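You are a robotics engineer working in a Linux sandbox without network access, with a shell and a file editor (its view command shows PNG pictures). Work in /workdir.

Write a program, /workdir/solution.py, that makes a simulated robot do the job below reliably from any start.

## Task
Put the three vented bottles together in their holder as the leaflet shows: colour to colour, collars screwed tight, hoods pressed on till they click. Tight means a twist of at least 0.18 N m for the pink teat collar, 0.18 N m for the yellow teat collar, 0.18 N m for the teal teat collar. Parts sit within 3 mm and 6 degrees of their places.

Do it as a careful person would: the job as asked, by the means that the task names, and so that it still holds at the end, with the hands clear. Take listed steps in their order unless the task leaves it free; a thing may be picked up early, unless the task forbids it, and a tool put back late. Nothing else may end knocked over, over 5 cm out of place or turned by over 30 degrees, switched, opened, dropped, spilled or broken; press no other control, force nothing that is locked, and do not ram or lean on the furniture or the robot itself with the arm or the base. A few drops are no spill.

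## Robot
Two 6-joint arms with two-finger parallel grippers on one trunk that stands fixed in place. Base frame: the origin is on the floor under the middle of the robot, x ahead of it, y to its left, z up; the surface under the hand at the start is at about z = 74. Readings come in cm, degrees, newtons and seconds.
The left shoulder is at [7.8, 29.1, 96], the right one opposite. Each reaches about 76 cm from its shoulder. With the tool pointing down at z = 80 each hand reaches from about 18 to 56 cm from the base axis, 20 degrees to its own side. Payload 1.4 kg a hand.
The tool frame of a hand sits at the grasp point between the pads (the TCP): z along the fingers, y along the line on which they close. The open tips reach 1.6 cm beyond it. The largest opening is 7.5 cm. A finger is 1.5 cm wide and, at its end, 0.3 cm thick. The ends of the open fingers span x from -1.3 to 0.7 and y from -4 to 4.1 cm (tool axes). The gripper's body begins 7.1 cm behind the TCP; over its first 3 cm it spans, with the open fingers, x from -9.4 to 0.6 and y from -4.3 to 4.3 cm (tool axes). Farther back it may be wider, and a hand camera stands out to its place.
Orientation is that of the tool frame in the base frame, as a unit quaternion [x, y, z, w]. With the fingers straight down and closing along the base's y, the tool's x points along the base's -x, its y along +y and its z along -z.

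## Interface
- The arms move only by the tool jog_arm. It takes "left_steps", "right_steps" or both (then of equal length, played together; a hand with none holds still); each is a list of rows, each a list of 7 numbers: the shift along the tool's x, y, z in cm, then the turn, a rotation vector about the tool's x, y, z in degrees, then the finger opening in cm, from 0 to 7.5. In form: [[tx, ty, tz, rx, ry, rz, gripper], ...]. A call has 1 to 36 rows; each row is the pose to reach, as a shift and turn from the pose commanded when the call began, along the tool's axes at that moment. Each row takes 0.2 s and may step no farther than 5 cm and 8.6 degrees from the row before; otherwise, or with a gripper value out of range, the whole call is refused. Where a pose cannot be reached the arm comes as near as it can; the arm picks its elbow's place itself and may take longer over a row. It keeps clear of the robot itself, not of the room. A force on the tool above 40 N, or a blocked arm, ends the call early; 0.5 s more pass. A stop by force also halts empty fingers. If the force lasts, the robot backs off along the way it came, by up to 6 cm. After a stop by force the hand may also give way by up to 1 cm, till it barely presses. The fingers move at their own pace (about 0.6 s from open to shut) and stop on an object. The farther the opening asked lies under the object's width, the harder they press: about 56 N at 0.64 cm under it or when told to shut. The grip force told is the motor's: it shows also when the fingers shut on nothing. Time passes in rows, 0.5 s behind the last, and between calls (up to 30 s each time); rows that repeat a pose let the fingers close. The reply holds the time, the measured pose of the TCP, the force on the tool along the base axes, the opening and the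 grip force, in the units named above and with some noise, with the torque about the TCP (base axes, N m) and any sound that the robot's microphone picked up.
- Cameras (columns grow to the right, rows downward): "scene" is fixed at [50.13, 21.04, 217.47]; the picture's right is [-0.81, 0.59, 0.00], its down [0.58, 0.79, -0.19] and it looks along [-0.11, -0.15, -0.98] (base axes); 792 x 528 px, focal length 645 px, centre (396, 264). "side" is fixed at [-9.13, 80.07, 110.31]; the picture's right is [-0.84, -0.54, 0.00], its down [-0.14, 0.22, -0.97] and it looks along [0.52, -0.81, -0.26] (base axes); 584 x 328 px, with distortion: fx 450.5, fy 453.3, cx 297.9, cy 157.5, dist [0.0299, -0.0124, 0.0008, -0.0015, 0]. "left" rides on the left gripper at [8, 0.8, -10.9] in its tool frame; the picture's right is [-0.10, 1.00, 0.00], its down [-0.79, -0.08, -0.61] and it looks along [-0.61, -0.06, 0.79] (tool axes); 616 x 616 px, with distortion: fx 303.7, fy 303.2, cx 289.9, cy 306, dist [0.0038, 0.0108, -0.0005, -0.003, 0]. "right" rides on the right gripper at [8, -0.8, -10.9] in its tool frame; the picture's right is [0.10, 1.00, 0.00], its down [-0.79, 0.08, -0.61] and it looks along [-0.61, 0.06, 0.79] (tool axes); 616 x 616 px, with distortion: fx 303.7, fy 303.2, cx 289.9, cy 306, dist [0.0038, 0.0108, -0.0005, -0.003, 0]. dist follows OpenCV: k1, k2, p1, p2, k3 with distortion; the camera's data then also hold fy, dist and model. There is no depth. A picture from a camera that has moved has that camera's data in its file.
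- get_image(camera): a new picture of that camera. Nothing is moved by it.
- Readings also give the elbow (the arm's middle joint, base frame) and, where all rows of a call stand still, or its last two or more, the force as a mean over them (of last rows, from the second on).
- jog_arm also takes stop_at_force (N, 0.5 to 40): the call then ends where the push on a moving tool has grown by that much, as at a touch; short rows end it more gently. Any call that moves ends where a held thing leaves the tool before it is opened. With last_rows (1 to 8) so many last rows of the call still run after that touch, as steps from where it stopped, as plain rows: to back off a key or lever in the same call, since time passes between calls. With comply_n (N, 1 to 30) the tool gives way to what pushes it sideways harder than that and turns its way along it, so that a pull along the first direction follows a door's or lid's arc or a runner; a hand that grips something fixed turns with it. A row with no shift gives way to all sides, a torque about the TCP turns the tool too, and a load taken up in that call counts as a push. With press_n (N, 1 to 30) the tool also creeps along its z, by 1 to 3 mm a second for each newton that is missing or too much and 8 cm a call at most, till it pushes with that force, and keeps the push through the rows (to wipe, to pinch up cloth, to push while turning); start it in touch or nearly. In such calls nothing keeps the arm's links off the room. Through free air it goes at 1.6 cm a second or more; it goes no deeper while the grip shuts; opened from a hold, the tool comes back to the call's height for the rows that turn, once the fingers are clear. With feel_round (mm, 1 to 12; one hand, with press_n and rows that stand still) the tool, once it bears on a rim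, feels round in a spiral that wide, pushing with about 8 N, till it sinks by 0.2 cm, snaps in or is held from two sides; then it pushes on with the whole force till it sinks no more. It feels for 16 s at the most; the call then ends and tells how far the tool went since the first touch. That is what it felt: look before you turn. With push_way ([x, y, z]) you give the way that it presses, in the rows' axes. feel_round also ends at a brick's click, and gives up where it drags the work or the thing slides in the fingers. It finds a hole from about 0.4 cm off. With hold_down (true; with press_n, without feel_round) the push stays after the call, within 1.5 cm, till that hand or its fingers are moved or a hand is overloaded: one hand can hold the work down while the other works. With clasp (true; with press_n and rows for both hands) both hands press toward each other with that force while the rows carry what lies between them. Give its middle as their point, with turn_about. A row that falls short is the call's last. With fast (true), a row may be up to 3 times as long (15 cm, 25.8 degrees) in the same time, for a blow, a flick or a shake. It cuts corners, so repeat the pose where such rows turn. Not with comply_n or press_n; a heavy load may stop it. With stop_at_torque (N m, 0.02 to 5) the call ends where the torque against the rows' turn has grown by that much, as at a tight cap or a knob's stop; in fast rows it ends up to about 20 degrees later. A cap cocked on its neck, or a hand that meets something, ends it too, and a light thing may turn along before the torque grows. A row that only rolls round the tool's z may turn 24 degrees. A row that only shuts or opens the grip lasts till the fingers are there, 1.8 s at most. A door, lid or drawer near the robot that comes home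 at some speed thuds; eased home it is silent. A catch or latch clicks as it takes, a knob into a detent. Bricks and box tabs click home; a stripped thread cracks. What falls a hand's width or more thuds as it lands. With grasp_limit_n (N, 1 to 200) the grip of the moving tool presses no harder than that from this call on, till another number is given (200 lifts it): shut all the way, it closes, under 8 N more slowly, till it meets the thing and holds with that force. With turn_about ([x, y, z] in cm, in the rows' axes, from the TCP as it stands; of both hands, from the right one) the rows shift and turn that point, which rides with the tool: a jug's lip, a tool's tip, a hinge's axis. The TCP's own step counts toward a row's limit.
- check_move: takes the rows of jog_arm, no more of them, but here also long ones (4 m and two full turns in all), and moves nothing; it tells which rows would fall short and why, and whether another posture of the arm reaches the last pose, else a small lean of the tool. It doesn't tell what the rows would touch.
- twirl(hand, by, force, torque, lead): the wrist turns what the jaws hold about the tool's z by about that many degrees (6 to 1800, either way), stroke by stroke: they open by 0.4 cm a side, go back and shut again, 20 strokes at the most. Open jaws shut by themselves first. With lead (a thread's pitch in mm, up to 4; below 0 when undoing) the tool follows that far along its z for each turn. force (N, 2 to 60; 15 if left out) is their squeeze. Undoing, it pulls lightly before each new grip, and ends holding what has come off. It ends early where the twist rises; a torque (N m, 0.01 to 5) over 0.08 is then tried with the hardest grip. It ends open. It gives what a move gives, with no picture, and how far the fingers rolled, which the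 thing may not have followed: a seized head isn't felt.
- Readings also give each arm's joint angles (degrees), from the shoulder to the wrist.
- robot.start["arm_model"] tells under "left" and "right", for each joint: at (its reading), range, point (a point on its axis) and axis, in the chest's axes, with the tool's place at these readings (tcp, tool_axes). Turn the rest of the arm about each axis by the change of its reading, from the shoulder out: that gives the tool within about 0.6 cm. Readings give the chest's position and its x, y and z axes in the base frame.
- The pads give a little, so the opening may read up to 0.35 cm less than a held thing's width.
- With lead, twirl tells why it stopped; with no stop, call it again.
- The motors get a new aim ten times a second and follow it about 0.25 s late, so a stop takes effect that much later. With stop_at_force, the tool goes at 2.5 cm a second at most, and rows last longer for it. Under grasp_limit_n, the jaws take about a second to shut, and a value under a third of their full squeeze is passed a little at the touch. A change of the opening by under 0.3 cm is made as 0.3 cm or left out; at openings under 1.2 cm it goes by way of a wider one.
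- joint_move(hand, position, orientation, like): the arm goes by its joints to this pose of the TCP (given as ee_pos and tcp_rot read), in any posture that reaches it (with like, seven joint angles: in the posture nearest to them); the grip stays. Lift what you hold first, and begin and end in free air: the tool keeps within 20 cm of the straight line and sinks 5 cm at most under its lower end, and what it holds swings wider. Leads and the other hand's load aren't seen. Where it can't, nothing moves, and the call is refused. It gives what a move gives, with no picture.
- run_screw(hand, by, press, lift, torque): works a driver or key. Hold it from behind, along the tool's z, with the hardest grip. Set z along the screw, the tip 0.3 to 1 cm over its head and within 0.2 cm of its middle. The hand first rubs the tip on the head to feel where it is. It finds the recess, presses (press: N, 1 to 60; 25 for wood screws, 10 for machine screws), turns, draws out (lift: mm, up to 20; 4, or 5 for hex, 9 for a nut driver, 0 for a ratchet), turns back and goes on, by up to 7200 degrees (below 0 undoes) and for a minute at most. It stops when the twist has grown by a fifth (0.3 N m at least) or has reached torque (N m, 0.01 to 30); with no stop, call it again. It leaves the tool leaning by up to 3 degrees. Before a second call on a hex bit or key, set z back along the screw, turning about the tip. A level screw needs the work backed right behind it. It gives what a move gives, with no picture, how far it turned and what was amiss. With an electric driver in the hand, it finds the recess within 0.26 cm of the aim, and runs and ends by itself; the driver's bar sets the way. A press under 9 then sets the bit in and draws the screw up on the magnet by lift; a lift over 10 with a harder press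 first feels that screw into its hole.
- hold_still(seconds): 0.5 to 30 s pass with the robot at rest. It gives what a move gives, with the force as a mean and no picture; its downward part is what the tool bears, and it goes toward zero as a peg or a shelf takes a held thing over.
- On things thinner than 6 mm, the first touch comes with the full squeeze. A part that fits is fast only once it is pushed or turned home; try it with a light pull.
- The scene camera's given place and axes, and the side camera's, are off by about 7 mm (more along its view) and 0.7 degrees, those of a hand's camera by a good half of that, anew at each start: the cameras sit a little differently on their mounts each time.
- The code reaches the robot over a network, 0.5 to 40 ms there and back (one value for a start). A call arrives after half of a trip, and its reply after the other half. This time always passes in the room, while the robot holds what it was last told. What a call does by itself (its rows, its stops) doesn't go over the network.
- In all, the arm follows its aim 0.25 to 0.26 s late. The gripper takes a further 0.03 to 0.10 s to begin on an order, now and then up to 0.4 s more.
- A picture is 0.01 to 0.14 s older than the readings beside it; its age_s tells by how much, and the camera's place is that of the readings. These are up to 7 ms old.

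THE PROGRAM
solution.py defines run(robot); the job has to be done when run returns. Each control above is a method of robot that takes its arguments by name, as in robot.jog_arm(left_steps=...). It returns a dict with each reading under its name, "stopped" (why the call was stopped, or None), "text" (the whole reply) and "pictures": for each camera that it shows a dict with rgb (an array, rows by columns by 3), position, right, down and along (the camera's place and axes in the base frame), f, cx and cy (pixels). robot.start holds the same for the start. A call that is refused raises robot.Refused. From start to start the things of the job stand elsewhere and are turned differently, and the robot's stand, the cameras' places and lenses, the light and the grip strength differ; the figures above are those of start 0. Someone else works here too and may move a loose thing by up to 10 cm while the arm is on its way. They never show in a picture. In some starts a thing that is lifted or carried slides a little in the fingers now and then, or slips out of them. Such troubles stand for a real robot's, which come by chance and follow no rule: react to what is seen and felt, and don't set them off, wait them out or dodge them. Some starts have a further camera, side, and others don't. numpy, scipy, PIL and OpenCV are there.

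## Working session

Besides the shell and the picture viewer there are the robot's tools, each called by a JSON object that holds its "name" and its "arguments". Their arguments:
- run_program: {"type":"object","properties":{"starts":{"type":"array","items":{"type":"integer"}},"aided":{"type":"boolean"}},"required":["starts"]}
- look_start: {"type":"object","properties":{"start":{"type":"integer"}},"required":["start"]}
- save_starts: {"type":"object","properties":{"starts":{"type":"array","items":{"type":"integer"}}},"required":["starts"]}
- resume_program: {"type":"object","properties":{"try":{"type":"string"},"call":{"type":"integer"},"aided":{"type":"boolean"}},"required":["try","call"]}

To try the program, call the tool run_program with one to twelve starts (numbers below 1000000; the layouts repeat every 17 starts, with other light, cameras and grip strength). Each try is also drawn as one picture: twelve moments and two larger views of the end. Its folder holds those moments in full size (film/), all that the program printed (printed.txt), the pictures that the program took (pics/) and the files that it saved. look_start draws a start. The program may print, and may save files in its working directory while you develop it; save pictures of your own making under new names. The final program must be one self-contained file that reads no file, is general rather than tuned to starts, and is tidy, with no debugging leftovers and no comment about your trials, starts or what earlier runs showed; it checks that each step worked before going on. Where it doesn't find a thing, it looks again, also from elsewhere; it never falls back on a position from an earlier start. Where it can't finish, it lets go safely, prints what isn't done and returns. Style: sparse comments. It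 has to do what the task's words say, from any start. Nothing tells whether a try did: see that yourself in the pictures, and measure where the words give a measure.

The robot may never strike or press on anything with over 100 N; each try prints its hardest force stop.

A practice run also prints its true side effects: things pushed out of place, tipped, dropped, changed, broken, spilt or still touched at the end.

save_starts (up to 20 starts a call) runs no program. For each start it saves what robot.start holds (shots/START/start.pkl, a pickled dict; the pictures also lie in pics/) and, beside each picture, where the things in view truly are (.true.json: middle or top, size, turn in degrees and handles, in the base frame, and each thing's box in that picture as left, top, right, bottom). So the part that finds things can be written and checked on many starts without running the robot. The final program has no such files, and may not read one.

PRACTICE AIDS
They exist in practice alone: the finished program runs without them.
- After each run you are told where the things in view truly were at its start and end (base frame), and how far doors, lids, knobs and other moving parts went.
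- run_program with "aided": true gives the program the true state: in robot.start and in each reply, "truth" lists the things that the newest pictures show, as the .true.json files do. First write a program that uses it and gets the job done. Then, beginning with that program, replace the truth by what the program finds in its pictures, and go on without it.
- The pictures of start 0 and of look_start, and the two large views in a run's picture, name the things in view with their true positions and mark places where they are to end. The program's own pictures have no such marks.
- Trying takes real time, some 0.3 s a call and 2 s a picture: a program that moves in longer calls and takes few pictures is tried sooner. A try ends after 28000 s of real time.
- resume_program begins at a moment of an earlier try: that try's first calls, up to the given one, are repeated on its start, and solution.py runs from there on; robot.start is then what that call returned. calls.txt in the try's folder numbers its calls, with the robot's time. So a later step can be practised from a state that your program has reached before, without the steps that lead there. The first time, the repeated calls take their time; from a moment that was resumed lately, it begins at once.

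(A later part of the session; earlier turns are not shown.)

```bash
cd /workdir/dev; cat p4_arm.py p5_rig.py
```

```text
# ---------------------------------------------------------------- the arms

JOINTS = [0, 1, 3, 4, 5, 6]
PIVOT = np.array([40.0, 0.0, 80.0])
# Joint zeros, shift and turn of the arm's foot, sag of the three lifting joints, camera mount.
ERROR_SPREAD = np.array([2, 2.5, 2.5, 5, 3, 3] + [2.5, 2.5, 1.5, 1.5, 1.5, 2.5] + [0.6] * 3 + [0.06] * 3 + [0.15] * 3)
STIFFNESS = np.array([80, 80, 80, 10, 10, 10.0])
FINGER_BACK = np.array([[0.6, 0.32], [0, 0.42], [-0.6, 0.52], [-1.2, 0.61], [-2, 0.9], [-5, 2.11]])


def finger_outline(width):
    """Outer front edge and inner rear edge of each finger, in the tool frame."""
    outline = []
    for side in (-1, 1):
        def outer(z):
            return np.stack([0.62 - 0.016 * z, side * (width / 2 + np.interp(-z, -FINGER_BACK[:, 0], FINGER_BACK[:, 1])), z], 1)

        def inner(z):
            return np.stack([np.interp(-z, [-0.3, 0.5, 3.5], [-1.41, -2.18, -4.71]), side * (width / 2 - 0.056 - 0.05 * z), z], 1)

        for edge, z, out in ((outer, np.linspace(0.5, -4.9, 28), side), (inner, np.linspace(0.2, -3.4, 20), -side)):
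            outline.append((edge(z), edge(z - 0.05) - edge(z + 0.05), np.tile([0, out, 0], (len(z), 1)), "finger"))
    return outline


class Arm:
    """Kinematics of one arm, as its motors tell them and as they truly are."""

    def __init__(self, name, start):
        model, chest = start["arm_model"][name], np.array(start["chest position"])
        self.name = name
        self.side = 1 if name == "left" else -1
        self.zero = np.array(model["at"], float)[JOINTS]
        self.limits = np.array(model["range"], float)[JOINTS]
        self.points = np.array(model["point"], float)[JOINTS] + chest
        self.directions = unit(np.array(model["axis"], float)[JOINTS])
        self.tip = np.array(model["tcp"]) + chest
        self.tip_axes = Rotation.from_matrix(np.array(model["tool_axes"]).T).as_matrix()
        self.error = np.zeros(len(ERROR_SPREAD))
        self.width = OPEN
        self.held = self.hold = self.span = None
        self.parked = self.adrift = False
        self.parking = np.array([28.0, self.side * 40, 101]), attitude(self.side * 20, 5)
        self.barred = []
        self.update(start)
        self.aim = self.goal = self.joints
        self.drag, self.sag, self.trim = np.zeros((3, 6))
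        self.friction = np.array([0.22, 0.78, 0.58, 0.43, 0.45, 0.44])
        view = View(start["pictures"][name])
        position, axes = self.chain(self.joints)[:2]
        self.mount = axes.T @ (view.position - position), axes.T @ view.axes
        self.given_mount = self.mount

    def update(self, reply):
        self.read = (np.array(reply[self.name + "_ee_pos"], float),
                     Rotation.from_quat(reply[self.name + "_tcp_rot"]).as_matrix())
        angles = np.array(reply[self.name + "_joint angles"], float)[JOINTS]
        position, _, points, directions = self.chain(angles)
        slopes = np.radians(np.cross(directions, position - points).T)
        self.joints = angles + slopes.T @ np.linalg.solve(slopes @ slopes.T + 0.04 * np.eye(3), self.read[0] - position)
        self.opening = float(reply[self.name + "_width"])
        self.squeeze = float(reply[self.name + "_grasp_force"])
        self.force = np.array(reply[self.name + "_ft_force"], float)
        self.torque = np.array(reply[self.name + "_wrist_torque"], float)
        if self.held:
            position, axes = self.tool()
            self.held.foot, self.held.axis = position + axes @ self.hold[0], axes @ self.hold[1]

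    def learn(self, steps):
        """Adapts the friction and sag of the joints to where a free move, ending in these steps, came to rest."""
        lag = np.clip(self.goal - self.joints, -1, 1) * (steps * self.drag > 1.5) * (np.abs(self.drag) > 0.99)
        self.friction = np.clip(self.friction + 0.12 * lag * self.drag, 0.1, 2.5)
        self.sag = self.sag + 0.08 * lag

    def take(self, part, foot, axis):
        """Notes that this part, now at this pose, rides with the tool."""
        position, axes = self.tool()
        self.held, self.hold, self.span = part, (axes.T @ (foot - position), axes.T @ axis), self.opening
        part.foot, part.axis = foot, axis

    def slipped(self):
        return self.held and self.opening < self.span - 0.45

    def carrying(self, foot, heading):
        """The tool pose that stands the held part upright on this point."""
        axes = attitude(heading, 25)
        axes = upright(axes @ self.hold[1]).T @ axes
        return foot - axes @ self.hold[0], axes

    def chain(self, joints):
        axes, shift, points, directions = np.eye(3), np.zeros(3), [], []
        for point, direction, angle in zip(self.points, self.directions, joints - self.zero):
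            points.append(axes @ point + shift)
            directions.append(axes @ direction)
            axes = axes @ rot(direction * angle)
            shift = points[-1] - axes @ point
        return axes @ self.tip + shift, axes @ self.tip_axes, np.array(points), np.array(directions)

    def true_chain(self, joints, error=None):
        error = self.error if error is None else error
        upper, fore, hand = np.radians(np.cumsum(joints[1:4]))
        loads = np.array([np.sin(upper) + np.sin(fore), np.sin(fore), np.sin(hand)])
        position, axes, points, directions = self.chain(joints + error[:6] + np.r_[0, error[12:15] * loads, 0, 0])
        turn = rot(error[9:12])
        shift = PIVOT - turn @ PIVOT + error[6:9]
        return turn @ position + shift, turn @ axes, points @ turn.T + shift, directions @ turn.T

    def give(self, joints, push):
        """How far the joints yield, in degrees, when the fingertips push with this force."""
        position, axes, points, directions = self.true_chain(joints)
        return np.degrees(np.cross(directions, position + axes[:, 2] - points) @ push / 100 / STIFFNESS)

    def tool(self, joints=None, error=None):
        return self.true_chain(self.joints if joints is None else joints, error)[:2]

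    def camera(self, joints=None, error=None):
        error = self.error if error is None else error
        position, axes = self.tool(joints, error)
        return position + axes @ (self.mount[0] + error[15:18]), axes @ rot(error[18:21]) @ self.mount[1]

    def finger(self, side):
        """One finger as convex sets of corners, in the tool frame."""
        tip = [[0.65, -0.1, 1.7], [-0.7, -0.1, 1.7], [0.65, 0.35, 1.7], [-1.5, -0.1, 0.3], [-2.5, -0.1, -1.2],
               [0.7, 0.65, -1.2]]
        root = [[0.7, 0.65, -1.2], [-1.5, -0.1, 0.3], [-7, -0.1, -6.3], [0.75, -0.1, -7], [0.75, 2.45, -7],
                [0.7, 2.45, -5.6]]
        return [(np.array(shape) + [0, self.opening / 2, 0]) * [1, side, 1] for shape in (tip, root)]

    def mark(self, view):
        """Gives a picture of this hand its true pose, and masks what the gripper hides."""
        body = np.array(list(itertools.product([0.8], (-6.5, 6.5), (-6.3, -11))))
        view.hide([view.project(shape, *self.mount) for shape in [body] + self.finger(-1) + self.finger(1)], 2)
        view.position, view.axes = self.camera()

    def screen(self, view):
        """Masks what this hand hides of its load in the other hand's picture."""
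        position, axes = self.tool()
        body = np.array(list(itertools.product((-9.4, 0.8), (-4.5, 4.5), (-7, -14))))
        shapes = [body] + self.finger(np.sign((view.position - position) @ axes[:, 1]))
        view.hide([view.project(shape @ axes.T + position) for shape in shapes], 3)

    def azimuth(self, position):
        return bearing(position - self.points[0])

    def distance(self, position):
        return np.linalg.norm((position - self.points[0])[:2])

    def penalty(self, position, axes):
        """The extra cost of a pose that is close to those in which something went wrong."""
        return sum(6 for at, facing in self.barred
                   if np.linalg.norm(at - position) < 8 and np.linalg.norm(rotvec(facing.T @ axes)) < 12)

    def solve(self, position, axes, guess=None, margin=3.0):
        """Joint readings at which the tool truly has this pose, or None."""
        if guess is None:
            azimuth = self.azimuth(position)
            guess = [-self.side * azimuth, 25, 90, 65 - tilt_of(-axes[:, 2]), 90,
                     self.side * wrap(heading_of(axes) - azimuth)]
        joints = np.array(guess, float)
        for _ in range(30):
            at, facing, points, directions = self.true_chain(joints)
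            miss = np.r_[position - at, 20 * cv2.Rodrigues(axes @ facing.T)[0].ravel()]
            if np.abs(miss).max() < 0.003:
                free = min((joints - self.limits[:, 0]).min(), (self.limits[:, 1] - joints).min())
                return joints if free > margin and joints[2] > 25 else None
            slopes = np.vstack([np.cross(directions, at - points).T, 20 * directions.T])
            step = np.degrees(np.linalg.solve(slopes.T @ slopes + 0.3 * np.eye(6), slopes.T @ miss))
            joints += step * min(1, 25 / np.abs(step).max())
            joints[2] = max(joints[2], 15)
        return None

    def fit_mount(self, views):
        """Finds how the camera sits on the hand from the open fingers in its pictures."""
        blend = View({"rgb": np.mean([view.rgb for view in views], 0), "position": self.given_mount[0],
                      **dict(zip(("right", "down", "along"), self.given_mount[1].T)),
                      "f": views[0].focal[0], "fy": views[0].focal[1], "dist": views[0].dist,
                      "cx": views[0].centre[0], "cy": views[0].centre[1]})
        level = np.log(cv2.GaussianBlur(2.5 * blend.rgb.max(2) - 1.5 * blend.rgb.min(2), (0, 0), 0.7) + 20)
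        blend.maps["finger"] = -level
        outline = finger_outline(OPEN)
        points, outward = (np.concatenate([part[k] for part in outline]) for k in (0, 2))
        rise = cv2.Sobel(cv2.GaussianBlur(level, (0, 0), 2), -1, 1, 0)
        shifts = np.stack(np.meshgrid(*[np.arange(-1.3, 1.31, 0.13)] * 3), -1).reshape(-1, 3)
        scores = (blend.sample(rise, blend.project(points[None] - shifts[:, None])) * outward[:, 1]).sum(1)

        def pose(x):
            return blend.position + x[:3], rot(x[3:]) @ blend.axes

        x, _, matched, _ = fit_outline(blend, lambda x: outline, lambda x, p: blend.project(p, *pose(x)),
                                       np.r_[shifts[scores.argmax()], 0, 0, 0], [0.5] * 3 + [0.25] * 3, (5, 3, 2, 2))
        if matched < 0.5:
            raise Trouble(f"the {self.name} camera does not show its fingers clearly")
        self.mount = pose(x)

    def fit_error(self, sights, middle):
        """Fits the arm's errors to camera poses measured on the holder; returns each sight's misfit."""
        play = np.diag([0.06] * 3 + [0.12] * 3) ** 2
        scales = [np.linalg.inv(np.linalg.cholesky(4 * cover + play)) for *_, cover in sights]

        def misfit(scaled):
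            rows = []
            for (joints, position, axes, _), scale in zip(sights, scales):
                at, facing = self.camera(joints, scaled * ERROR_SPREAD)
                turn = axes @ facing.T
                rows.append(scale @ np.r_[position - middle - turn @ (at - middle), rotvec(turn)])
            return np.r_[np.ravel(rows), scaled]

        result = least_squares(misfit, self.error / ERROR_SPREAD, max_nfev=8)
        self.error = result.x * ERROR_SPREAD
        return np.linalg.norm(result.fun[:-len(ERROR_SPREAD)].reshape(-1, 6), axis=1)


# ---------------------------------------------------------------- moving and looking

class Rig:
    def __init__(self, robot):
        self.robot = robot
        self.left, self.right = Arm("left", robot.start), Arm("right", robot.start)
        self.arms = (self.left, self.right)
        self.holder = None
        self.heard = ""

    def call(self, tool, **arguments):
        reply = getattr(self.robot, tool)(**arguments)
        for arm in self.arms:
            arm.update(reply)
        self.heard += " ".join(line for line in reply["text"].splitlines() if "heard" in line)
        return reply

    def jog(self, arm, rows, **options):
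        """Plays rows, and tells why they stopped short, if they did; the measured pose is then the commanded one."""
        reply = self.call("jog_arm", **{arm.name + "_steps": rows}, **options)
        reason = reply["stopped"] or ("out of reach" if "out of reach" in reply["text"] else None)
        if reason:
            arm.aim = arm.joints
            self.left.adrift = self.right.adrift = True
        return reason

    def rows(self, arm, aims):
        origin, facing = arm.chain(arm.aim)[:2]
        poses = [arm.chain(aim)[:2] for aim in aims]
        return [[*map(float, facing.T @ (at - origin)), *map(float, rotvec(facing.T @ axes)), float(arm.width)]
                for at, axes in poses]

    def play(self, arm, goals, pushes=0.0):
        """Moves through joint angles, leading each joint by its friction and by what it yields to a push."""
        aims, last, trail = [], arm.aim, [arm.goal, *goals]
        arm.parked = False
        for goal, push in zip(goals, np.broadcast_to(pushes, len(goals))):
            arm.drag, arm.goal = np.clip(arm.drag + (goal - arm.goal) / 0.25, -1, 1), goal
            aim = goal + arm.drag * arm.friction + arm.sag + arm.trim + arm.give(goal, -push * UP)
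            (p0, r0), (p1, r1) = arm.chain(last)[:2], arm.chain(aim)[:2]
            count = int(max(np.linalg.norm(p1 - p0) / 4.8, np.linalg.norm(rotvec(r0.T @ r1)) / 8.3)) + 1
            aims += [last + (aim - last) * k / count for k in range(1, count + 1)]
            last = aim
        for first in range(0, len(aims), 36):
            chunk = aims[first:first + 36]
            reason = self.jog(arm, self.rows(arm, chunk))
            if reason:
                arm.goal = trail[max(np.abs(np.array(trail) - arm.joints).max(1).argmin() - 2, 0)]
                arm.barred.append(arm.tool(goals[-1]))
                raise Trouble(f"the {arm.name} hand stopped short: {reason}")
            arm.aim = chunk[-1]
        if arm.slipped():
            raise Trouble(f"the {arm.held} has slipped")

    def settle(self, arm, position, axes, tolerance=0.1):
        """Comes down on a pose, and again until friction lets the tool rest close to it."""
        goal, high = arm.solve(position, axes, margin=0.5), arm.solve(position + 0.3 * UP, axes, margin=0.5)
        if goal is None or high is None:
            raise Trouble(f"the {arm.name} hand cannot reach {np.round(position)}")
        back = np.where(goal - high < -0.03, -1, 1) * np.clip(5 * np.abs(goal - high), 0.8, 4)
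        for _ in range(5):
            self.play(arm, [goal - back * share for share in (1, 1, 0.6, 0.25, 0, 0)])
            note('      settle', arm.tool()[0] - position, arm.trim)  #D
            if np.linalg.norm((arm.tool()[0] - position) * [1, 1, 0.4]) < tolerance:
                break
            arm.trim = arm.trim + 0.6 * np.clip(goal - arm.joints, -1, 1)

    def anchor(self, arm):
        """After a stop, returns to the last good goal by a call that needs no knowledge of the present command."""
        if arm.adrift:
            arm.adrift, (at, facing) = False, arm.chain(arm.goal)[:2]
            self.call("joint_move", hand=arm.name, position=at.tolist(), like=np.insert(arm.goal, 2, 0).tolist(),
                      orientation=Rotation.from_matrix(facing).as_quat().tolist())
            arm.aim, arm.drag = arm.goal, np.zeros(6)

    def passable(self, arm, path):
        """Whether the robot, which keeps clear of itself, lets the arm follow this path."""
        aims = path + np.sign(np.diff(path, axis=0, prepend=path[:1])) * arm.friction + arm.sag
        rows = self.rows(arm, aims[::-1][::len(aims) // 36 + 1][::-1])
        return "fall short" not in self.robot.check_move(**{arm.name + "_steps": rows})["text"]

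    def route(self, arm, start, position, axes, step=3.5, turn=6.5):
        """Joint angles along a way that swings round the shoulder from these joint angles to a pose."""
        goal = arm.solve(position, axes, margin=0.5)
        if goal is None:
            raise Trouble(f"the {arm.name} hand cannot reach {np.round(position)}")
        ends, tilts = [], []
        for at, facing in (arm.tool(start), (position, axes)):
            azimuth = arm.azimuth(at)
            heading = azimuth + wrap(heading_of(facing) - azimuth)
            ends.append(np.array([azimuth, arm.distance(at), at[2], heading]))
            tilts.append(rot([0, 0, -heading]) @ facing)
        change, tilt = ends[1] - ends[0], rotvec(tilts[1] @ tilts[0].T)
        length = np.linalg.norm([np.radians(change[0]) * max(ends[0][1], ends[1][1]), *change[1:3]])
        count = int(1.25 * max(length / step, np.hypot(change[3], np.linalg.norm(tilt)) / turn)) + 1
        path, joints = [], start
        for k in range(1, count):
            share = k / count - 0.25 * np.sin(2 * np.pi * k / count) / (2 * np.pi)
            azimuth, radius, height, heading = ends[0] + share * change
            at = np.r_[arm.points[0][:2] + radius * rot([0, 0, azimuth])[:2, 0], height]
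            found = arm.solve(at, rot([0, 0, heading]) @ rot(share * tilt) @ tilts[0], joints, margin=0.5)
            joints = joints + (goal - joints) / (count - k + 1) if found is None else found
            path.append(joints)
        return path + [goal]

    def follow(self, arm, path):
        """A long move through free air."""
        steps = path[-1] - ([arm.goal] + path)[-min(4, len(path) + 1)]
        arm.trim = np.zeros(6)
        self.play(arm, path + path[-1:])
        arm.learn(steps)

    def move(self, arm, position, axes):
        self.anchor(arm)
        self.follow(arm, self.route(arm, arm.goal, np.asarray(position, float), axes))

    def creep(self, arm, position, axes, step=1.0, push=0.0):
        """A short, slow move that may end in a downward push."""
        path = self.route(arm, arm.goal, position, axes, step, 3 * step)
        self.play(arm, path + path[-1:] * 2, [0] * len(path) + [push] * 2)

    def rise(self, arm, height, step=1.5):
        """Goes straight up, as far as the arm can."""
        position, axes = arm.tool(arm.goal)
        for lift in np.arange(height, 0, -0.5):
            if arm.solve(position + lift * UP, axes, arm.goal, margin=0.5) is not None:
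                return self.creep(arm, position + lift * UP, axes, step)

    def grip(self, arm, width, force=200):
        arm.width = width
        self.jog(arm, [[0, 0, 0, 0, 0, 0, float(width)]] * 2, grasp_limit_n=force)

    def look(self, arm):
        view = View(self.robot.get_image(camera=arm.name)["pictures"][arm.name])
        arm.mark(view)
        return view

    def overview(self):
        return View(self.robot.get_image(camera="scene")["pictures"]["scene"])

    def viewpoint(self, arm, target, height, offset, lean, angle):
        """A tool pose at this height from which the camera sees the target at this angle beyond the tool's z."""
        heading = arm.azimuth(target) + offset
        axes = attitude(heading, lean)
        lens = axes @ arm.mount[0]
        back = (height + lens[2] - target[2]) * np.tan(np.radians(lean + angle))
        position = np.r_[target[:2] - back * rot([0, 0, heading])[:2, 0] - lens[:2], height]
        return position, axes

    def calibrate(self, arm):
        """Learns the arm's errors from views of the holder in varied postures."""
        middle = on_holder(self.holder, [0, 0, 0])
        shots = []
        for height, offset, lean, angle in ((97, 0, 12, 22), (93, 0, 30, 10), (92, 45, 22, 15), (92, 75, 8, 18),
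                                            (90, 0, 12, 20), (92, -75, 8, 18), (92, -45, 22, 15), (90, 0, 42, 12),
                                            (96, 0, 22, 22)):
            for extra in (0, 6, 12):
                position, axes = self.viewpoint(arm, middle, height, offset, lean + extra, angle)
                if arm.solve(position, axes, margin=7) is not None:
                    self.move(arm, position, axes)
                    shots.append((self.look(arm), arm.joints))
                    break
        arm.fit_mount([view for view, _ in shots])
        sights, misfits = [], []
        for view, joints in shots + shots:
            view.position, view.axes = arm.camera(joints)
            poses = (camera_from_holder(view.vivid(gain), self.holder, 3 if sights else 11) for gain in GAINS)
            seen = next(filter(None, poses), None)
            if seen:
                sights = [sight for sight in sights if sight[0] is not joints] + [(joints, *seen)]
                misfits = arm.fit_error(sights, middle)
        note(arm.name, 'calibration', len(shots), misfits, arm.error, arm.mount[0] - arm.given_mount[0])  #D
        return len(misfits) >= 5 and np.median(misfits) < 4 and misfits.max() < 10
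```

```bash
cd /workdir/dev; cat p6_parts.py
```

```text
# ---------------------------------------------------------------- the parts

class Kind(NamedTuple):
    profile: list  # (radius, height, paint from here on); "own" stands for the part's own colour
    rest: float  # height of its foot where it waits
    seat: float  # height of its foot once it is set in place
    rim: float  # height of what its foot has to pass over on the way there
    poise: float  # height of its foot for the last lining up
    play: float  # how far off it may be then
    pinch: float  # where it is gripped, above its foot
    opening: float
    squeeze: float
    width: float  # what the jaws read on it


BOTTLE = Kind([(0, 0, "pale"), (2.18, 0, "pale"), (2.4, 0.3, "pale"), (2.42, 5.6, "own"), (2.42, 7.8, "pale"),
               (2.39, 8.05, "pale"), (1.77, 8.8, "pale"), (1.77, 10.38, "pale"), (0, 10.38, "pale")],
              TABLE, TABLE + 1.1, HOLDER_TOP, HOLDER_TOP + 1, 0.14, 6.4, OPEN, 25, 4.6)
VENT = Kind([(0, 0, "own"), (0.36, 0, "own"), (0.36, 6.0, "own"), (1.2, 7.6, "own"), (1.2, 8.48, "own"),
             (1.71, 8.48, "own"), (1.71, 8.67, "own"), (0.9, 8.67, "own"), (0.9, 10.04, "own"), (0, 10.04, "own")],
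            TABLE + 1.2, TABLE + 3.0, TABLE + 11.5, TABLE + 12.5, 0.25, 9.5, 3.0, 18, 1.66)
COLLAR = Kind([(0, 0, "own"), (2.24, 0, "own"), (2.24, 1.35, "own"), (1.93, 1.45, "own"), (1.92, 2.0, "own"),
               (1.44, 2.0, "pale"), (1.49, 2.53, "pale"), (1.34, 3.08, "pale"), (0.86, 3.78, "pale"),
               (0.53, 4.22, "pale"), (0.59, 4.74, "pale"), (0.35, 5.15, "pale"), (0, 5.15, "pale")],
              TABLE, TABLE + 10.85, TABLE + 13.1, TABLE + 12.2, 0.08, 1.0, 7.0, 30, 4.35)
HOOD = Kind([(0, 0, "own"), (2.24, 0, "own"), (2.18, 2.43, "own"), (1.8, 4.2, "own"), (1.33, 4.6, "own"),
             (0, 4.6, "own")],
            TABLE, TABLE + 11.7, TABLE + 15.5, TABLE + 16.5, 0.18, 1.6, 7.0, 25, 4.25)
KINDS = {"bottle": BOTTLE, "vent": VENT, "collar": COLLAR, "hood": HOOD}
STAND_TOP = TABLE + 9.7


class Part:
    def __init__(self, name, colour):
        self.name, self.colour = name, colour
        self.paint = "blue" if name == "vent" else colour
        self.profile = self.kind.profile
        self.foot, self.axis = None, UP
        self.home = self.last = None
        self.placed = self.fast = False
        self.turned = self.sunk = 0.0

    def __str__(self):
        return f"vent for the {self.colour} bottle" if self.kind is VENT else f"{self.colour} {self.name}"

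    @property
    def kind(self):
        return KINDS[self.name]

    @property
    def radius(self):
        return max(corner[0] for corner in self.profile)

    @property
    def height(self):
        return self.profile[-1][1]

    @property
    def level(self):
        """How far above its bottle's foot it sits."""
        return self.kind.seat - BOTTLE.seat - self.sunk

    def point(self, height):
        return self.foot + height * self.axis

    def at(self, foot, axis=UP):
        other = copy.copy(self)
        other.foot, other.axis = np.array(foot, float), axis
        return other

    def topped(self, top):
        """This part and another one that sits on it, as one turned body."""
        added = [(radius, height + top.level, top.paint if paint == "own" and top.kind is VENT else paint)
                 for radius, height, paint in top.profile[5 if top.kind is VENT else 1:]]
        kept = [corner for corner in self.profile if corner[1] < added[0][1] - 0.03]
        ledge = [(kept[-1][0], added[0][1], kept[-1][2])] if kept[-1][0] != added[0][0] else []
        whole = copy.copy(self)
        whole.profile = kept + ledge + added
        return whole


def contour(profile, colour, eye, gap=0.15):
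    """The edges that a turned part shows to an eye, in the part's frame, in the form fit_outline takes."""
    shape = np.array([corner[:2] for corner in profile], float)
    paints = [colour if corner[2] == "own" else corner[2] for corner in profile]
    steps = np.diff(shape, axis=0)
    normals = unit(steps[:, ::-1] * [1, -1])
    distance, towards = np.hypot(*eye[:2]) + 1e-6, np.arctan2(eye[1], eye[0])
    lift = normals[:, 0] * shape[:-1, 0] + normals[:, 1] * (shape[:-1, 1] - eye[2])
    spans = np.arccos(np.clip(lift / np.maximum(normals[:, 0] * distance, 1e-9), -1, 1))
    edges = []

    def add(radius, height, angles, tangent, normal, paint):
        radial = circle(1, 0, towards + angles)
        around = circle(1, 0, towards + angles + np.pi / 2)
        points = radial * np.reshape(radius, (-1, 1)) + np.reshape(height, (-1, 1)) * UP
        along = around if tangent is None else radial * tangent[0] + UP * tangent[1]
        edges.append((points, along, radial * normal[0] + UP * normal[1], paint))

    def arc(k, first, last, normal, paint):
        count = int((last - first) * shape[k, 0] / gap)
        if count:
            angles = first + (last - first) * (np.arange(count) + 0.5) / count
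            add(*shape[k], np.r_[angles, -angles], None, normal, paint)

    for k, (step, normal, span) in enumerate(zip(steps, normals, spans)):
        count = int(np.linalg.norm(step) / gap)
        if 0 < span < np.pi and count:
            run = np.tile(shape[k] + (np.arange(count)[:, None] + 0.5) / count * step, (2, 1))
            add(*run.T, np.repeat([span, -span], count), step, normal, paints[k])
        if k:
            if steps[k - 1, 0] * step[1] - steps[k - 1, 1] * step[0] > 0:
                paint = paints[k] if span > spans[k - 1] else paints[k - 1]
                arc(k, *sorted(spans[k - 1:k + 1]), normal + normals[k - 1], paint)
            if paints[k] != paints[k - 1]:
                paint, outward = (paints[k], -steps[k - 1]) if paints[k - 1] == "pale" else (paints[k - 1], step)
                arc(k, 0, min(spans[k - 1:k + 1]), outward, paint)
    outline = []
    for paint in sorted(set(paints)):
        group = [edge[:3] for edge in edges if edge[3] == paint]
        if group:
            points, tangents, outward = map(np.concatenate, zip(*group))
            rays = points[:, None] + unit(eye - points)[:, None] * np.arange(0.2, 7, 0.2)[:, None]
            inside = np.hypot(rays[..., 0], rays[..., 1]) < np.interp(rays[..., 2], shape[:, 1], shape[:, 0]) - 0.04
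            clear = ~inside.any(1)
            if clear.any():
                outline.append((points[clear], tangents[clear], outward[clear], paint))
    return outline


def slices(view, part, lowest=0.0):
    """The part as convex patches of the picture, the farthest first, each with its paint."""
    angles, axes = np.radians(np.arange(0, 360, 20)), upright(part.axis)
    profile = part.profile
    rings = view.project(np.array([circle(radius, height, angles) for radius, height, _ in profile]) @ axes.T + part.foot)
    patches = [(cv2.convexHull(np.round(8 * rings[k:k + 2]).astype(np.int32).reshape(-1, 2)), profile[k][2])
               for k in range(len(profile) - 1)
               if profile[k + 1][1] > profile[k][1] and part.point(profile[k + 1][1])[2] > lowest]
    return patches if (view.position - part.point(part.height / 2)) @ part.axis > 0 else patches[::-1]


def painted(view, part, lowest=0.0):
    """Rows and columns of the pixels in which the part shows its own colour."""
    patches = slices(view, part, lowest) or slices(view, part)
    corners = np.concatenate([patch for patch, _ in patches]).reshape(-1, 2) // 8
    low, high = np.clip(corners.min(0), 0, view.size - 1), np.clip(corners.max(0) + 2, 1, view.size)
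    canvas = np.zeros(np.maximum(high - low, 1)[::-1], np.uint8)
    for patch, paint in patches:
        cv2.fillConvexPoly(canvas, patch - 8 * low.astype(np.int32), int(paint == "own"), shift=3)
    rows, columns = np.nonzero(canvas)
    clear = view.hidden[rows + low[1], columns + low[0]] == 0
    return rows[clear] + low[1], columns[clear] + low[0]


def behind(view, parts):
    """The same picture, with all that these parts hide masked out."""
    view = copy.copy(view)
    view.hide([patch / 8 for part in parts if (part.point(part.height / 2) - view.position) @ view.axes[:, 2] > 6
               for patch, _ in slices(view, part)], 2)
    return view


def fit_part(view, part, spread, doubt, frame=np.eye(3), lowest=0.0, pivot=None, coloured=True):
    """Refines a part's pose by shifts along the frame's axes and turns about its first two.

    Edges below the lowest height are left out. Returns the moved part and how well its edges and, if asked, its
    colour match, from 0 to 1.
    """
    pivot = part.point(part.kind.pinch) if pivot is None else pivot
    facing = upright(part.axis)

    def pose(x):
        turn = rot(frame[:, :2] @ x[3:])
        return pivot + frame @ x[:3] + turn @ (part.foot - pivot), turn @ facing

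    def outline(x):
        foot, axes = pose(x)
        edges = contour(part.profile, part.paint, axes.T @ (view.position - foot))
        keeps = [edge[0] @ axes[2] + foot[2] > lowest for edge in edges]
        return [(*(array[keep] for array in edge[:3]), edge[3]) for edge, keep in zip(edges, keeps) if keep.any()]

    def place(x, points):
        foot, axes = pose(x)
        return view.project(points @ axes.T + foot)

    x, _, matched, shown = fit_outline(view, outline, place, np.zeros(5), spread, reaches_for(view, pivot, doubt))
    foot, axes = pose(x)
    moved = part.at(foot, axes[:, 2])
    patch = view.maps[part.paint][painted(view, moved, lowest)]
    filled = 1.0 if not coloured else patch.mean() if len(patch) > 10 else 0.0
    return moved, matched * min(1, shown / 0.35) * min(1, filled / 0.6)


def blobs(view, paint):
    """Patches of one colour, as the rows and columns of their pixels."""
    mask = ((view.maps[paint] > 0.5) & (view.hidden == 0)).astype(np.uint8)
    count, labels, stats, _ = cv2.connectedComponentsWithStats(cv2.morphologyEx(mask, cv2.MORPH_CLOSE, np.ones((3, 3))))
    return [np.nonzero(labels == k) for k in range(1, count) if stats[k, cv2.CC_STAT_AREA] >= 25]


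def overlap(first, second):
    common = len(np.intersect1d(first[0] * 4096 + first[1], second[0] * 4096 + second[1], assume_unique=True))
    return common / (len(first[0]) + len(second[0]) - common)


def cover(view, part, blob, lowest):
    """Slides a part sideways until its colour covers a blob; returns it and how far the two overlap."""
    def spot(pixels):
        return view.ground(np.array([pixels[1].mean(), pixels[0].mean()]), part.point(part.kind.pinch)[2])

    target = spot(blob)
    if target is None or not (10 < target[0] < 78 and abs(target[1]) < 62):
        return part, 0.0
    part = part.at(target - part.axis * part.kind.pinch, part.axis)
    for _ in range(3):
        pixels = painted(view, part, lowest)
        at = spot(pixels) if 0.25 < len(pixels[0]) / len(blob[0]) < 5 else None
        if at is None:
            return part, 0.0
        part = part.at(part.foot + target - at, part.axis)
    return part, overlap(painted(view, part, lowest), blob)


def reaches_for(view, point, doubt):
    """How far to look for edges, in pixels, in each round of a fit that starts this many cm off."""
    scale = view.focal[0] / np.linalg.norm(point - view.position)
    return np.maximum(doubt * scale * np.array([1, 0.7, 0.4, 0.2, 0, 0]), 2)


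def explain(view, part, blob):
    """The part, waiting upright where it best accounts for a blob, and the quality of that match."""
    lowest = STAND_TOP + 0.05 if part.kind is VENT else 0.0
    guess, share = cover(view, part.at([0, 0, part.kind.rest]), blob, lowest)
    if share < 0.2:
        return guess, 0.0
    fitted, quality = fit_part(view, guess, [2, 2, 0.1, 0.5, 0.5], 0.9, lowest=lowest)
    return fitted, quality * min(1, overlap(painted(view, fitted, lowest), blob) / 0.75)


# ---------------------------------------------------------------- keeping clear

def hand_balls(arm, width, laden=False):
    """The hand and what it holds as balls (x, y, z, radius) in the tool frame."""
    balls = [[x, side * (width / 2 + out), z, radius] for side in (-1, 1) for z, xs, out, radius in (
        (1.0, [0], 0.15, 0.5), (-0.5, [0, -1.5], 0.2, 0.6), (-2, [0, -1.5, -2.8], 0.35, 0.7),
        (-3.6, [-0.2, -2, -4], 0.7, 0.9), (-5.8, [-0.6, -3, -5.5, -8], 1.1, 1.3)) for x in xs]
    balls += [[x, y, -8, 1.5] for x in (-0.8, -4.4, -8) for y in (-3, 0, 3)]
    balls += [[-4.4, 0, z, 3.3] for z in (-11, -14, -17)] + [[-4.4, 0, -21, 5]]
    balls += [[8.6, 0.8 * arm.side, -11.7, 2], [5.5, 0, -12.5, 1.3], [2.5, 0, -13, 1.3]]
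    if laden and arm.held:
        foot, axis = arm.hold
        size = min(arm.held.radius, arm.held.height / 2)
        balls += [[*(foot + height * axis), size] for height in np.linspace(size - 0.5, arm.held.height - size, 4)]
    return np.array(balls)


def arm_balls(arm, chain):
    """The whole arm in one posture, as balls in the base frame."""
    position, axes, points, _ = chain
    balls = hand_balls(arm, max(arm.width, arm.opening), True)
    links = [np.linspace(np.r_[points[k], first], np.r_[points[k + 1], last], 8)
             for k, first, last in ((1, 5, 6), (2, 8, 5), (3, 4.5, 4.5))]
    return np.concatenate([np.c_[balls[:, :3] @ axes.T + position, balls[:, 3]], *links])


def arms_gap(arm, joints, other, other_joints):
    """The gap between the arms, truly or by the robot's own reckoning, whichever is less."""
    gaps = []
    for chain in (Arm.chain, Arm.true_chain):
        first, second = arm_balls(arm, chain(arm, joints))[:, None], arm_balls(other, chain(other, other_joints))
        gaps.append((np.linalg.norm(first[..., :3] - second[:, :3], axis=-1) - first[..., 3] - second[:, 3]).min())
    return min(gaps)


def trunk_gap(arm, joints):
    """How far the hand stays from the zone round the trunk that the robot will not enter, by its own reckoning."""
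    position, axes = arm.chain(joints)[:2]
    balls = hand_balls(arm, OPEN)
    return (box_gap(balls[:, :3] @ axes.T + position, [0, 0, 60], [16.5, 44, 27]) - balls[:, 3]).min()


def pinching(point, axes, offset=0.0):
    """The tool pose that has this point between the ends of the pads, or is offset from there away from the trunk."""
    return point - axes[:, 2] + offset * axes[0, 1] * axes[:, 1], axes


def box_gap(points, middle, half):
    return np.linalg.norm(np.maximum(np.abs(points - middle) - half, 0), axis=-1)


def cylinder_gap(points, foot, axis, radius, height):
    along = (points - foot) @ axis
    radial = np.linalg.norm(points - foot - along[..., None] * axis, axis=-1)
    return np.hypot(np.maximum(radial - radius, 0), np.maximum(np.abs(along - height / 2) - height / 2, 0))
```

```bash
cd /workdir/dev; cat p7_scene.py
```

```text
class Scene(Rig):
    """Knows where things are, and finds free ways between them."""

    def __init__(self, robot):
        super().__init__(robot)
        self.parts = {(name, colour): Part(name, colour) for name in KINDS for colour in COLOURS}
        self.stand = []
        self.overhead = False

    def call(self, tool, **arguments):
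        reply = super().call(tool, **arguments)
        self.align()
        return reply

    def other(self, arm):
        return self.right if arm is self.left else self.left

    def holding(self, part):
        return next((arm for arm in self.arms if arm.held is part), None)

    def hole(self, colour):
        return on_holder(self.holder, [HOLE_AT[colour], 0, 0])[:2]

    def stack(self, colour):
        return [part for part in self.parts.values() if part.colour == colour and part.placed]

    def whole(self, colour):
        """A bottle with all that has been put on it."""
        whole = self.parts["bottle", colour]
        for part in self.stack(colour):
            whole = whole if part.kind is BOTTLE else whole.topped(part)
        return whole

    def shape(self, part):
        return self.whole(part.colour) if part.kind is BOTTLE else part

    def known(self):
        return [part for part in self.parts.values() if part.foot is not None]

    def loose(self):
        return [part for part in self.parts.values() if not part.placed and not self.holding(part)]

    def align(self):
        """What sits on a bottle goes with it."""
        for part in self.parts.values():
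            bottle = self.parts["bottle", part.colour]
            if part.placed and part is not bottle:
                part.foot, part.axis = None if bottle.foot is None else bottle.point(part.level), bottle.axis

    # -------- free ways

    def gaps(self, points, ignore):
        """How far these points are from the trunk, the holder and the parts."""
        gaps = [box_gap(points, [0, 0, 60], [15, 50, 29.5])]
        gaps += [cylinder_gap(points, arm.points[0] - 10 * UP, UP, 6, 20) for arm in self.arms]
        if self.holder is not None:
            gaps.append(box_gap((points - on_holder(self.holder, [0, 0, -2])) @ rot([0, 0, self.holder[2]]), 0, [12, 4, 2]))
        gaps += [cylinder_gap(points, part.foot, part.axis, part.radius, part.height)
                 for part in self.known() if part not in ignore]
        return np.min(gaps, 0)

    def floor_gaps(self, points):
        """How far these points are from the table and the drying stand."""
        stand = [cylinder_gap(points, np.r_[slot, TABLE], UP, 5.3, STAND_TOP - TABLE) for slot in self.stand]
        return np.min([points[..., 2] - TABLE] + stand, 0)

    def carried(self, arm):
        return [arm.held] + (self.stack(arm.held.colour) if arm.held and arm.held.kind is BOTTLE else [])

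    def room(self, arm, poses, width, ignore=(), laden=False):
        """The smallest gap round the hand in each of these poses; fingertips may go closer to the table."""
        balls = hand_balls(arm, width, laden)
        points = np.array([at + balls[:, :3] @ axes.T for at, axes in poses])
        gaps = np.minimum(self.gaps(points, [*ignore, *self.carried(arm)]), self.floor_gaps(points) + 2 * (balls[:, 3] < 0.8))
        return (gaps - balls[:, 3]).min(1)

    def stance(self, arm, pose_at, lift, width, ignore, shun=None):
        """The cost and heading of the best way to bring the hand to pose_at(heading) from this far above.

        Headings near the shunned bearing cost more. The cost is infinite if there is no way.
        """
        offsets = np.arange(-100, 101, 10)
        headings = arm.azimuth(pose_at(0)[0]) + offsets
        poses = [pose_at(heading) for heading in headings]
        room = self.room(arm, poses, width, ignore)
        costs = (offsets / 50) ** 2 + 3 * np.maximum(2.2 - room, 0) ** 2 + [arm.penalty(*pose) for pose in poses]
        if shun is not None:
            costs += 1.5 * np.exp(-(np.sin(np.radians(headings - shun)) / 0.45) ** 2)
        best = np.inf, None
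        for k in np.argsort(costs):
            low = arm.solve(*poses[k]) if room[k] > 0.4 and costs[k] < best[0] else None
            high = None if low is None else arm.solve(poses[k][0] + lift * UP, poses[k][1], low)
            gap = 0 if high is None else min(trunk_gap(arm, low), self.gaps(arm.true_chain(low)[2][4], ignore) - 7)
            if gap > 0.6:
                best = min(best, (costs[k] + (max(56 - high[2], 0) / 11) ** 2 + 8 * max(1.5 - gap, 0) ** 2, headings[k]))
        return best

    def travel(self, arm, position, axes):
        """Goes to a pose, rising on the way as far as needed to pass over everything."""
        if not self.other(arm).parked and not self.other(arm).held:
            self.park(self.other(arm))
        self.cross(arm, np.asarray(position, float), axes)

    def cross(self, arm, position, axes):
        self.follow(arm, self.way(arm, position, axes)[1])

    def way(self, arm, position, axes):
        """The least cramped path to a pose, and how cramped it is."""
        def above(at, facing, height):
            inward = np.r_[unit((arm.points[0] - at)[:2]), 0]
            vias = (np.r_[at[:2], height] + pull * inward for pull in range(0, 16, 2))
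            return next(((via, facing) for via in vias if arm.solve(via, facing, margin=1) is not None), (at, facing))

        self.anchor(arm)
        other, ends, options = self.other(arm), (arm.tool(arm.goal), (position, axes)), []
        low, high = sorted(at[2] for at, _ in ends)
        for height in [*np.arange(high, 112, 2), max(low, 93)]:
            path = [arm.goal]
            for at, facing in (above(*ends[0], height), above(*ends[1], height), ends[1]):
                if np.abs(at - arm.tool(path[-1])[0]).max() + np.abs(facing - arm.tool(path[-1])[1]).max() > 0.02:
                    path += path[1:][-1:] + self.route(arm, path[-1], at, facing)
            poses = [arm.tool(joints) for joints in path]
            room = np.minimum(self.room(arm, poses, max(arm.width, arm.opening), laden=True),
                              [arms_gap(arm, joints, other, other.joints) - 2.2 for joints in path])
            points = np.array([at for at, _ in poses])
            need = np.min([room[k] - 0.1 + 0.3 * np.linalg.norm(points - points[k], axis=1) for k in (0, -1)], 0)
            options.append((np.maximum(np.minimum(need, 1.8) - room, 0).sum(), path))
            if options[-1][0] == 0 and self.passable(arm, path):
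                note('      way', arm.name, position, round(height), [round(o[0], 1) for o in options])  #D
                return options[-1]
        note('      way', arm.name, position, 'cramped', [round(o[0], 1) for o in options])  #D
        options.sort(key=lambda option: option[0])
        return next((option for option in options if option[0] > 0 and self.passable(arm, option[1])), (np.inf, options[0][1]))

    def park(self, arm):
        self.cross(arm, *arm.parking)
        arm.parked = True

    def park_both(self):
        """Parks the hands, first the one that has the freer way."""
        for arm in sorted((arm for arm in self.arms if not arm.parked), key=lambda arm: self.way(arm, *arm.parking)[0]):
            self.park(arm)

    # -------- finding things

    def set_holder(self, holder):
        for colour in COLOURS:
            bottle = self.parts["bottle", colour]
            if bottle.placed:
                bottle.foot, bottle.axis = np.r_[on_holder(holder, [HOLE_AT[colour], 0, 0])[:2], BOTTLE.seat], UP
        self.holder = holder
        self.align()

    def scout(self, arm):
        """Looks for the holder with a hand's camera."""
        self.move(arm, *self.viewpoint(arm, np.array([42, 0, HOLDER_TOP]), 101, 0, 12, 22))
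        view = self.look(arm)
        self.park(arm)
        holder = guess_holder(view)
        return holder if any(camera_from_holder(view.vivid(gain), holder, 2) for gain in GAINS) else None

    def prepare(self):
        """Finds the holder, from above or else with a hand, and calibrates both arms on it."""
        self.park_both()
        for scout in (None, None, *self.arms):
            self.holder, self.overhead = self.scout(scout) if scout else find_holder(self.overview()), not scout
            good = self.holder is not None
            for arm in self.arms if good else ():
                good = self.calibrate(arm) and good
                self.park(arm)
            if good:
                return
        raise Trouble("the holder is not seen clearly")

    def explore(self):
        for side, names in ((-1, ("collar", "hood")), (1, ("bottle", "vent"))):
            self.survey([part for part in self.parts.values() if part.name in names], self.spots(side))

    def clear_view(self, view, subject):
        """The picture with the parts in front of this one masked out."""
        def distance(part):
            return np.linalg.norm(part.point(part.height / 2) - view.position)

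        own = self.stack(subject.colour) if subject.kind is BOTTLE else []
        return behind(view, [part for part in self.known() if distance(part) < distance(subject) and part not in own
                             and (part.name, part.colour) != (subject.name, subject.colour)])

    def sightings(self, view):
        """What each coloured patch of a picture is most likely to be, among the parts that are still loose."""
        loose = self.loose()
        view = behind(view, [part for part in self.known() if part not in loose])
        view.hide([view.project(on_holder(self.holder, list(itertools.product((-12.3, 12.3), (-4.3, 4.3), (0, -3.7)))))], 0)
        found = []
        for paint in {part.paint for part in loose}:
            kinds = {part.name: part for part in loose if part.paint == paint}.values()
            for blob in blobs(view, paint):
                seen, quality = max((explain(view, part, blob) for part in kinds), key=lambda match: match[1])
                if quality > 0.35 and unit(view.position - seen.foot)[2] > 0.5:
                    found.append((seen, quality, quality / np.linalg.norm(view.position - seen.foot) ** 2))
        return found

    def lookout(self, spot, used):
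        """A hand and a pose from which a spot on the table is seen slantwise, unlike the poses already used."""
        target, options = np.r_[spot, TABLE + 5], []
        for arm, x, y, offset in itertools.product(self.arms, range(27, 52, 6), range(-4, 53, 7), range(-90, 91, 30)):
            position = np.array([x, arm.side * y, 101.0])
            if np.linalg.norm(position[:2] - spot) < 24:
                axes = attitude(arm.azimuth(position) + offset, 15)
                ray = unit(target - position - axes @ arm.mount[0])
                aside = tilt_of(rot([0, 15, 0]) @ axes.T @ ray)
                cost = (aside / 15) ** 2 + ((tilt_of(-ray) - 36) / 9) ** 2 + (offset / 90) ** 2 + (arm.distance(target) / 40) ** 2
                cost += sum(4 * np.exp(-(np.linalg.norm(ray - earlier) / 0.4) ** 2)
                            for place, earlier in used if np.linalg.norm(place - spot) < 8)
                options.append((cost + arm.penalty(position, axes), arm, position, axes, ray))
        for _, arm, position, axes, ray in sorted(options, key=lambda option: option[0]):
            if arm.solve(position, axes, margin=5) is not None and self.room(arm, [(position, axes)], OPEN)[0] > 2:
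                used.append((spot, ray))
                return arm, position, axes
        return None

    def survey(self, wanted, spots):
        """Looks at these spots in turn, and closer at what shows up, until the wanted parts have been seen twice."""
        found, used, spots = self.sightings(self.overview()), [], [np.array(spot, float) for spot in spots]
        while spots and len(used) < 24:
            missing = [(part.name, part.paint) for part in wanted if part.foot is None]
            hints = [seen.foot[:2] for seen, *_ in found if (seen.name, seen.paint) in missing and len(used) > 1
                     and all(np.linalg.norm(seen.foot - part.foot) > 2 for part in self.known())
                     and sum(np.linalg.norm(seen.foot[:2] - place) < 3 for place, _ in used) < 2]
            lookout = hints and self.lookout(hints[0], used) or self.lookout(spots.pop(0), used)
            if lookout:
                self.travel(*lookout)
                found += self.sightings(self.look(lookout[0]))
                self.assign(found)
                if all(part.foot is not None for part in wanted):
                    return True
        return False

    def assign(self, found):
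        """Gives each loose part the place at which most sightings of its like agree."""
        taken = []
        for part in self.loose():
            alike = [match for match in found if (match[0].name, match[0].paint) == (part.name, part.paint)
                     and all(np.linalg.norm(match[0].foot - foot) > 3 for foot in taken)]
            groups = [[match for match in alike if np.linalg.norm(match[0].foot - seen.foot) < 2] for seen, *_ in alike]
            best = max(groups, key=lambda group: sum(match[1] for match in group), default=[])
            if sum(match[1] for match in best) > 1.05:
                part.foot = np.average([match[0].foot for match in best], 0, [match[2] for match in best])
                part.foot[2], part.axis = part.kind.rest, UP
                taken.append(part.foot)
                if part.kind is VENT and all(np.linalg.norm(part.foot[:2] - slot) > 1.5 for slot in self.stand):
                    self.stand.append(part.foot[:2])
            elif part.kind is VENT and any(part.foot is not None and np.linalg.norm(part.foot - foot) < 3 for foot in taken):
                part.foot = None
            note('      at', part, part.foot, [round(m[1], 2) for m in best], off(part))  #D

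    @staticmethod
    def spots(side):
        return [(x, side * y) for x, y in ((32, 28), (50, 28), (32, 28), (50, 28), (36, 10), (44, 42), (54, 10), (28, 40))]

    def search(self, part, near=None):
        """Looks for a part round the place where it was, then all over the table."""
        part.foot = None
        side = 1 if near is None or near[1] > 0 else -1
        spots = ([] if near is None else [near[:2]] * 3) + self.spots(side) + self.spots(-side)
        if not self.survey([part], spots):
            raise Trouble(f"the {part} is nowhere to be seen")

    def notice(self, view):
        """Takes note of loose parts that a picture shows to have been moved, and tells whether there are any."""
        moved = False
        for seen, quality, _ in self.sightings(view):
            part = self.parts[seen.name, seen.colour]
            if (quality > 0.7 and part.kind is not VENT and part.foot is not None and np.linalg.norm(seen.foot - part.foot) < 14
                    and all(np.linalg.norm(seen.foot - other.foot) > 2 for other in self.known())):
                note('      moved', part, seen.foot - part.foot, quality, off(seen))  #D
                part.foot, part.axis, moved = seen.foot, seen.axis, True
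        return moved

    def see_holder(self, view):
        """Measures the holder anew in a hand's picture, if that shows enough of it."""
        holder, quality = fit_holder(behind(view, self.known()), self.holder, (14, 9, 5, 3, 2), 0.2)
        note('      holder', holder - self.holder, quality)  #D
        if quality > 0.5:
            self.set_holder(holder)
        return quality > 0.5

    def fit_stack(self, view, colour, spread, doubt):
        """How far the top of a placed bottle is seen from where it is thought to be, or None if it is not there."""
        whole = self.whole(colour)
        top = whole.point(whole.height - 1.5)
        seen, quality = fit_part(self.clear_view(view, whole), whole, spread, doubt, lowest=HOLDER_TOP + 0.3, pivot=top,
                                 coloured=False)
        note('      stack', colour, seen.point(whole.height - 1.5) - top, seen.axis, quality, off(self.parts['bottle', colour].at(seen.foot, seen.axis)))  #D
        return seen.point(whole.height - 1.5) - top if quality > 0.45 else None

    def see_seat(self, view, colour):
        """The middle of the place where the next part of this colour goes, as this picture shows it."""
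        found, bottle = self.see_holder(view), self.parts["bottle", colour]
        if bottle.placed:
            shift = self.fit_stack(view, colour, [0.3, 0.3, 0.1, 0.5, 0.5], 0.5)
            found = shift is not None
            if found:
                bottle.foot = bottle.foot + shift * [1, 1, 0]
                self.align()
        if not found:
            raise Trouble(f"the {colour} place is not where it was")
        return self.seat(colour)

    def seat(self, colour):
        bottle = self.parts["bottle", colour]
        return bottle.foot[:2] if bottle.placed else self.hole(colour)

    def watch(self, arm, part):
        """Brings the free hand to where its camera sees a held part and its seat from the side."""
        helper, (position, axes), options = self.other(arm), arm.tool(), []
        target, helper.width = np.r_[self.seat(part.colour), part.kind.rim + 1], OPEN
        postures = [arm.joints] + self.route(arm, arm.joints, position - (part.foot[2] - part.kind.seat) * UP, axes)
        for offset, rise, slant in itertools.product(range(-70, 71, 10), (0, 3, 6, 10), (44, 52, 60)):
            pose = self.viewpoint(helper, target, max(target[2] + 11, 94) + rise, offset, slant - 15, 15)
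            along = np.cos(np.radians(heading_of(pose[1]) - heading_of(axes)))
            cost = (along / 0.4) ** 2 + (offset / 50) ** 2 + ((60 - slant) / 12) ** 2 + (rise / 6) ** 2
            options.append((cost + helper.penalty(*pose), pose))
        for cost, pose in sorted(options, key=lambda option: option[0]):
            joints = helper.solve(*pose, margin=5)
            if (joints is not None and self.room(helper, [pose], OPEN)[0] > 3
                    and all(arms_gap(helper, joints, arm, posture) > 4 for posture in postures)):
                cramp, path = self.way(helper, *pose)
                note('   watch', helper.name, pose[0], heading_of(pose[1]), tilt_of(-pose[1][:, 2]), 'vs', heading_of(axes), cost, cramp)  #D
                if cramp < 0.5:
                    return self.follow(helper, path)
        raise Trouble(f"the {helper.name} hand cannot get a side view")

    def side_view(self, arm, part):
        """A picture from the free hand, its camera's place corrected by the seat that a part is meant for."""
        helper = self.other(arm)
        if helper.parked:
            self.watch(arm, part)
        view = self.look(helper)
        arm.screen(view)
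        holder, quality = fit_holder(behind(view, self.known()), self.holder, (12, 8, 5, 3, 2), 0.2)
        shift = None
        if quality > 0.5:
            shift = on_holder(holder, [HOLE_AT[part.colour], 0, 0]) - np.r_[self.hole(part.colour), HOLDER_TOP]
        note('      side holder', shift, quality)  #D
        if self.parts["bottle", part.colour].placed:
            view.position = view.position - (0 if shift is None else shift)
            shift = self.fit_stack(view, part.colour, [0.4, 0.4, 0.3, 0.3, 0.3], 0.8)
        if shift is None:
            raise Trouble(f"the {helper.name} hand does not see the {part.colour} place")
        view.position = view.position - shift
        return view

    def see_held(self, arm, front):
        """Measures from the side how the held part sits between the fingers; a swing must show from the front too."""
        part, (position, axes) = arm.held, arm.tool()
        shape, pivot, across = self.shape(part), position + axes[:, 2], axes[:, 1]
        side, front = (self.clear_view(view, part) for view in (self.side_view(arm, part), front))
        frame, fits = np.stack([unit(np.cross(across, part.axis)), across, part.axis], 1), []
        for swing, drop in itertools.product((0, 10, -10, 20, -20, 30, -30), (0, 0.9, 1.8, -0.9)):
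            turn = rot(swing * across)
            guess = shape.at(pivot + turn @ (part.foot - pivot) - drop * UP, turn @ part.axis)
            seen, quality = fit_part(side, guess, [0.5, 0.01, 0.6, 0.05, 6 if shape.height > 6 else 0.1], 0.7, frame,
                                     pivot=pivot)
            second = fit_part(front, seen, [0.3, 0.1, 0.2, 0.05, 0.05], 0.4, frame, pivot=pivot)[1]
            fits.append((quality + second - 0.25 * (swing != 0) - 0.1 * (drop != 0), quality, seen))
            if len(fits) > 1 and max(fit[0] for fit in fits) > 1.35 - 0.03 * len(fits):
                break
        _, quality, seen = max(fits, key=lambda fit: fit[0])
        note('      held', part, (seen.point(part.kind.pinch) - part.point(part.kind.pinch)) @ frame, (seen.axis @ frame)[:2] * 57, [round(float(f[0]), 2) for f in fits], off(part.at(seen.foot, seen.axis)))  #D
        if quality < 0.35:
            raise Trouble(f"the {part} is not seen in the hand")
        arm.take(part, seen.foot, seen.axis)
```

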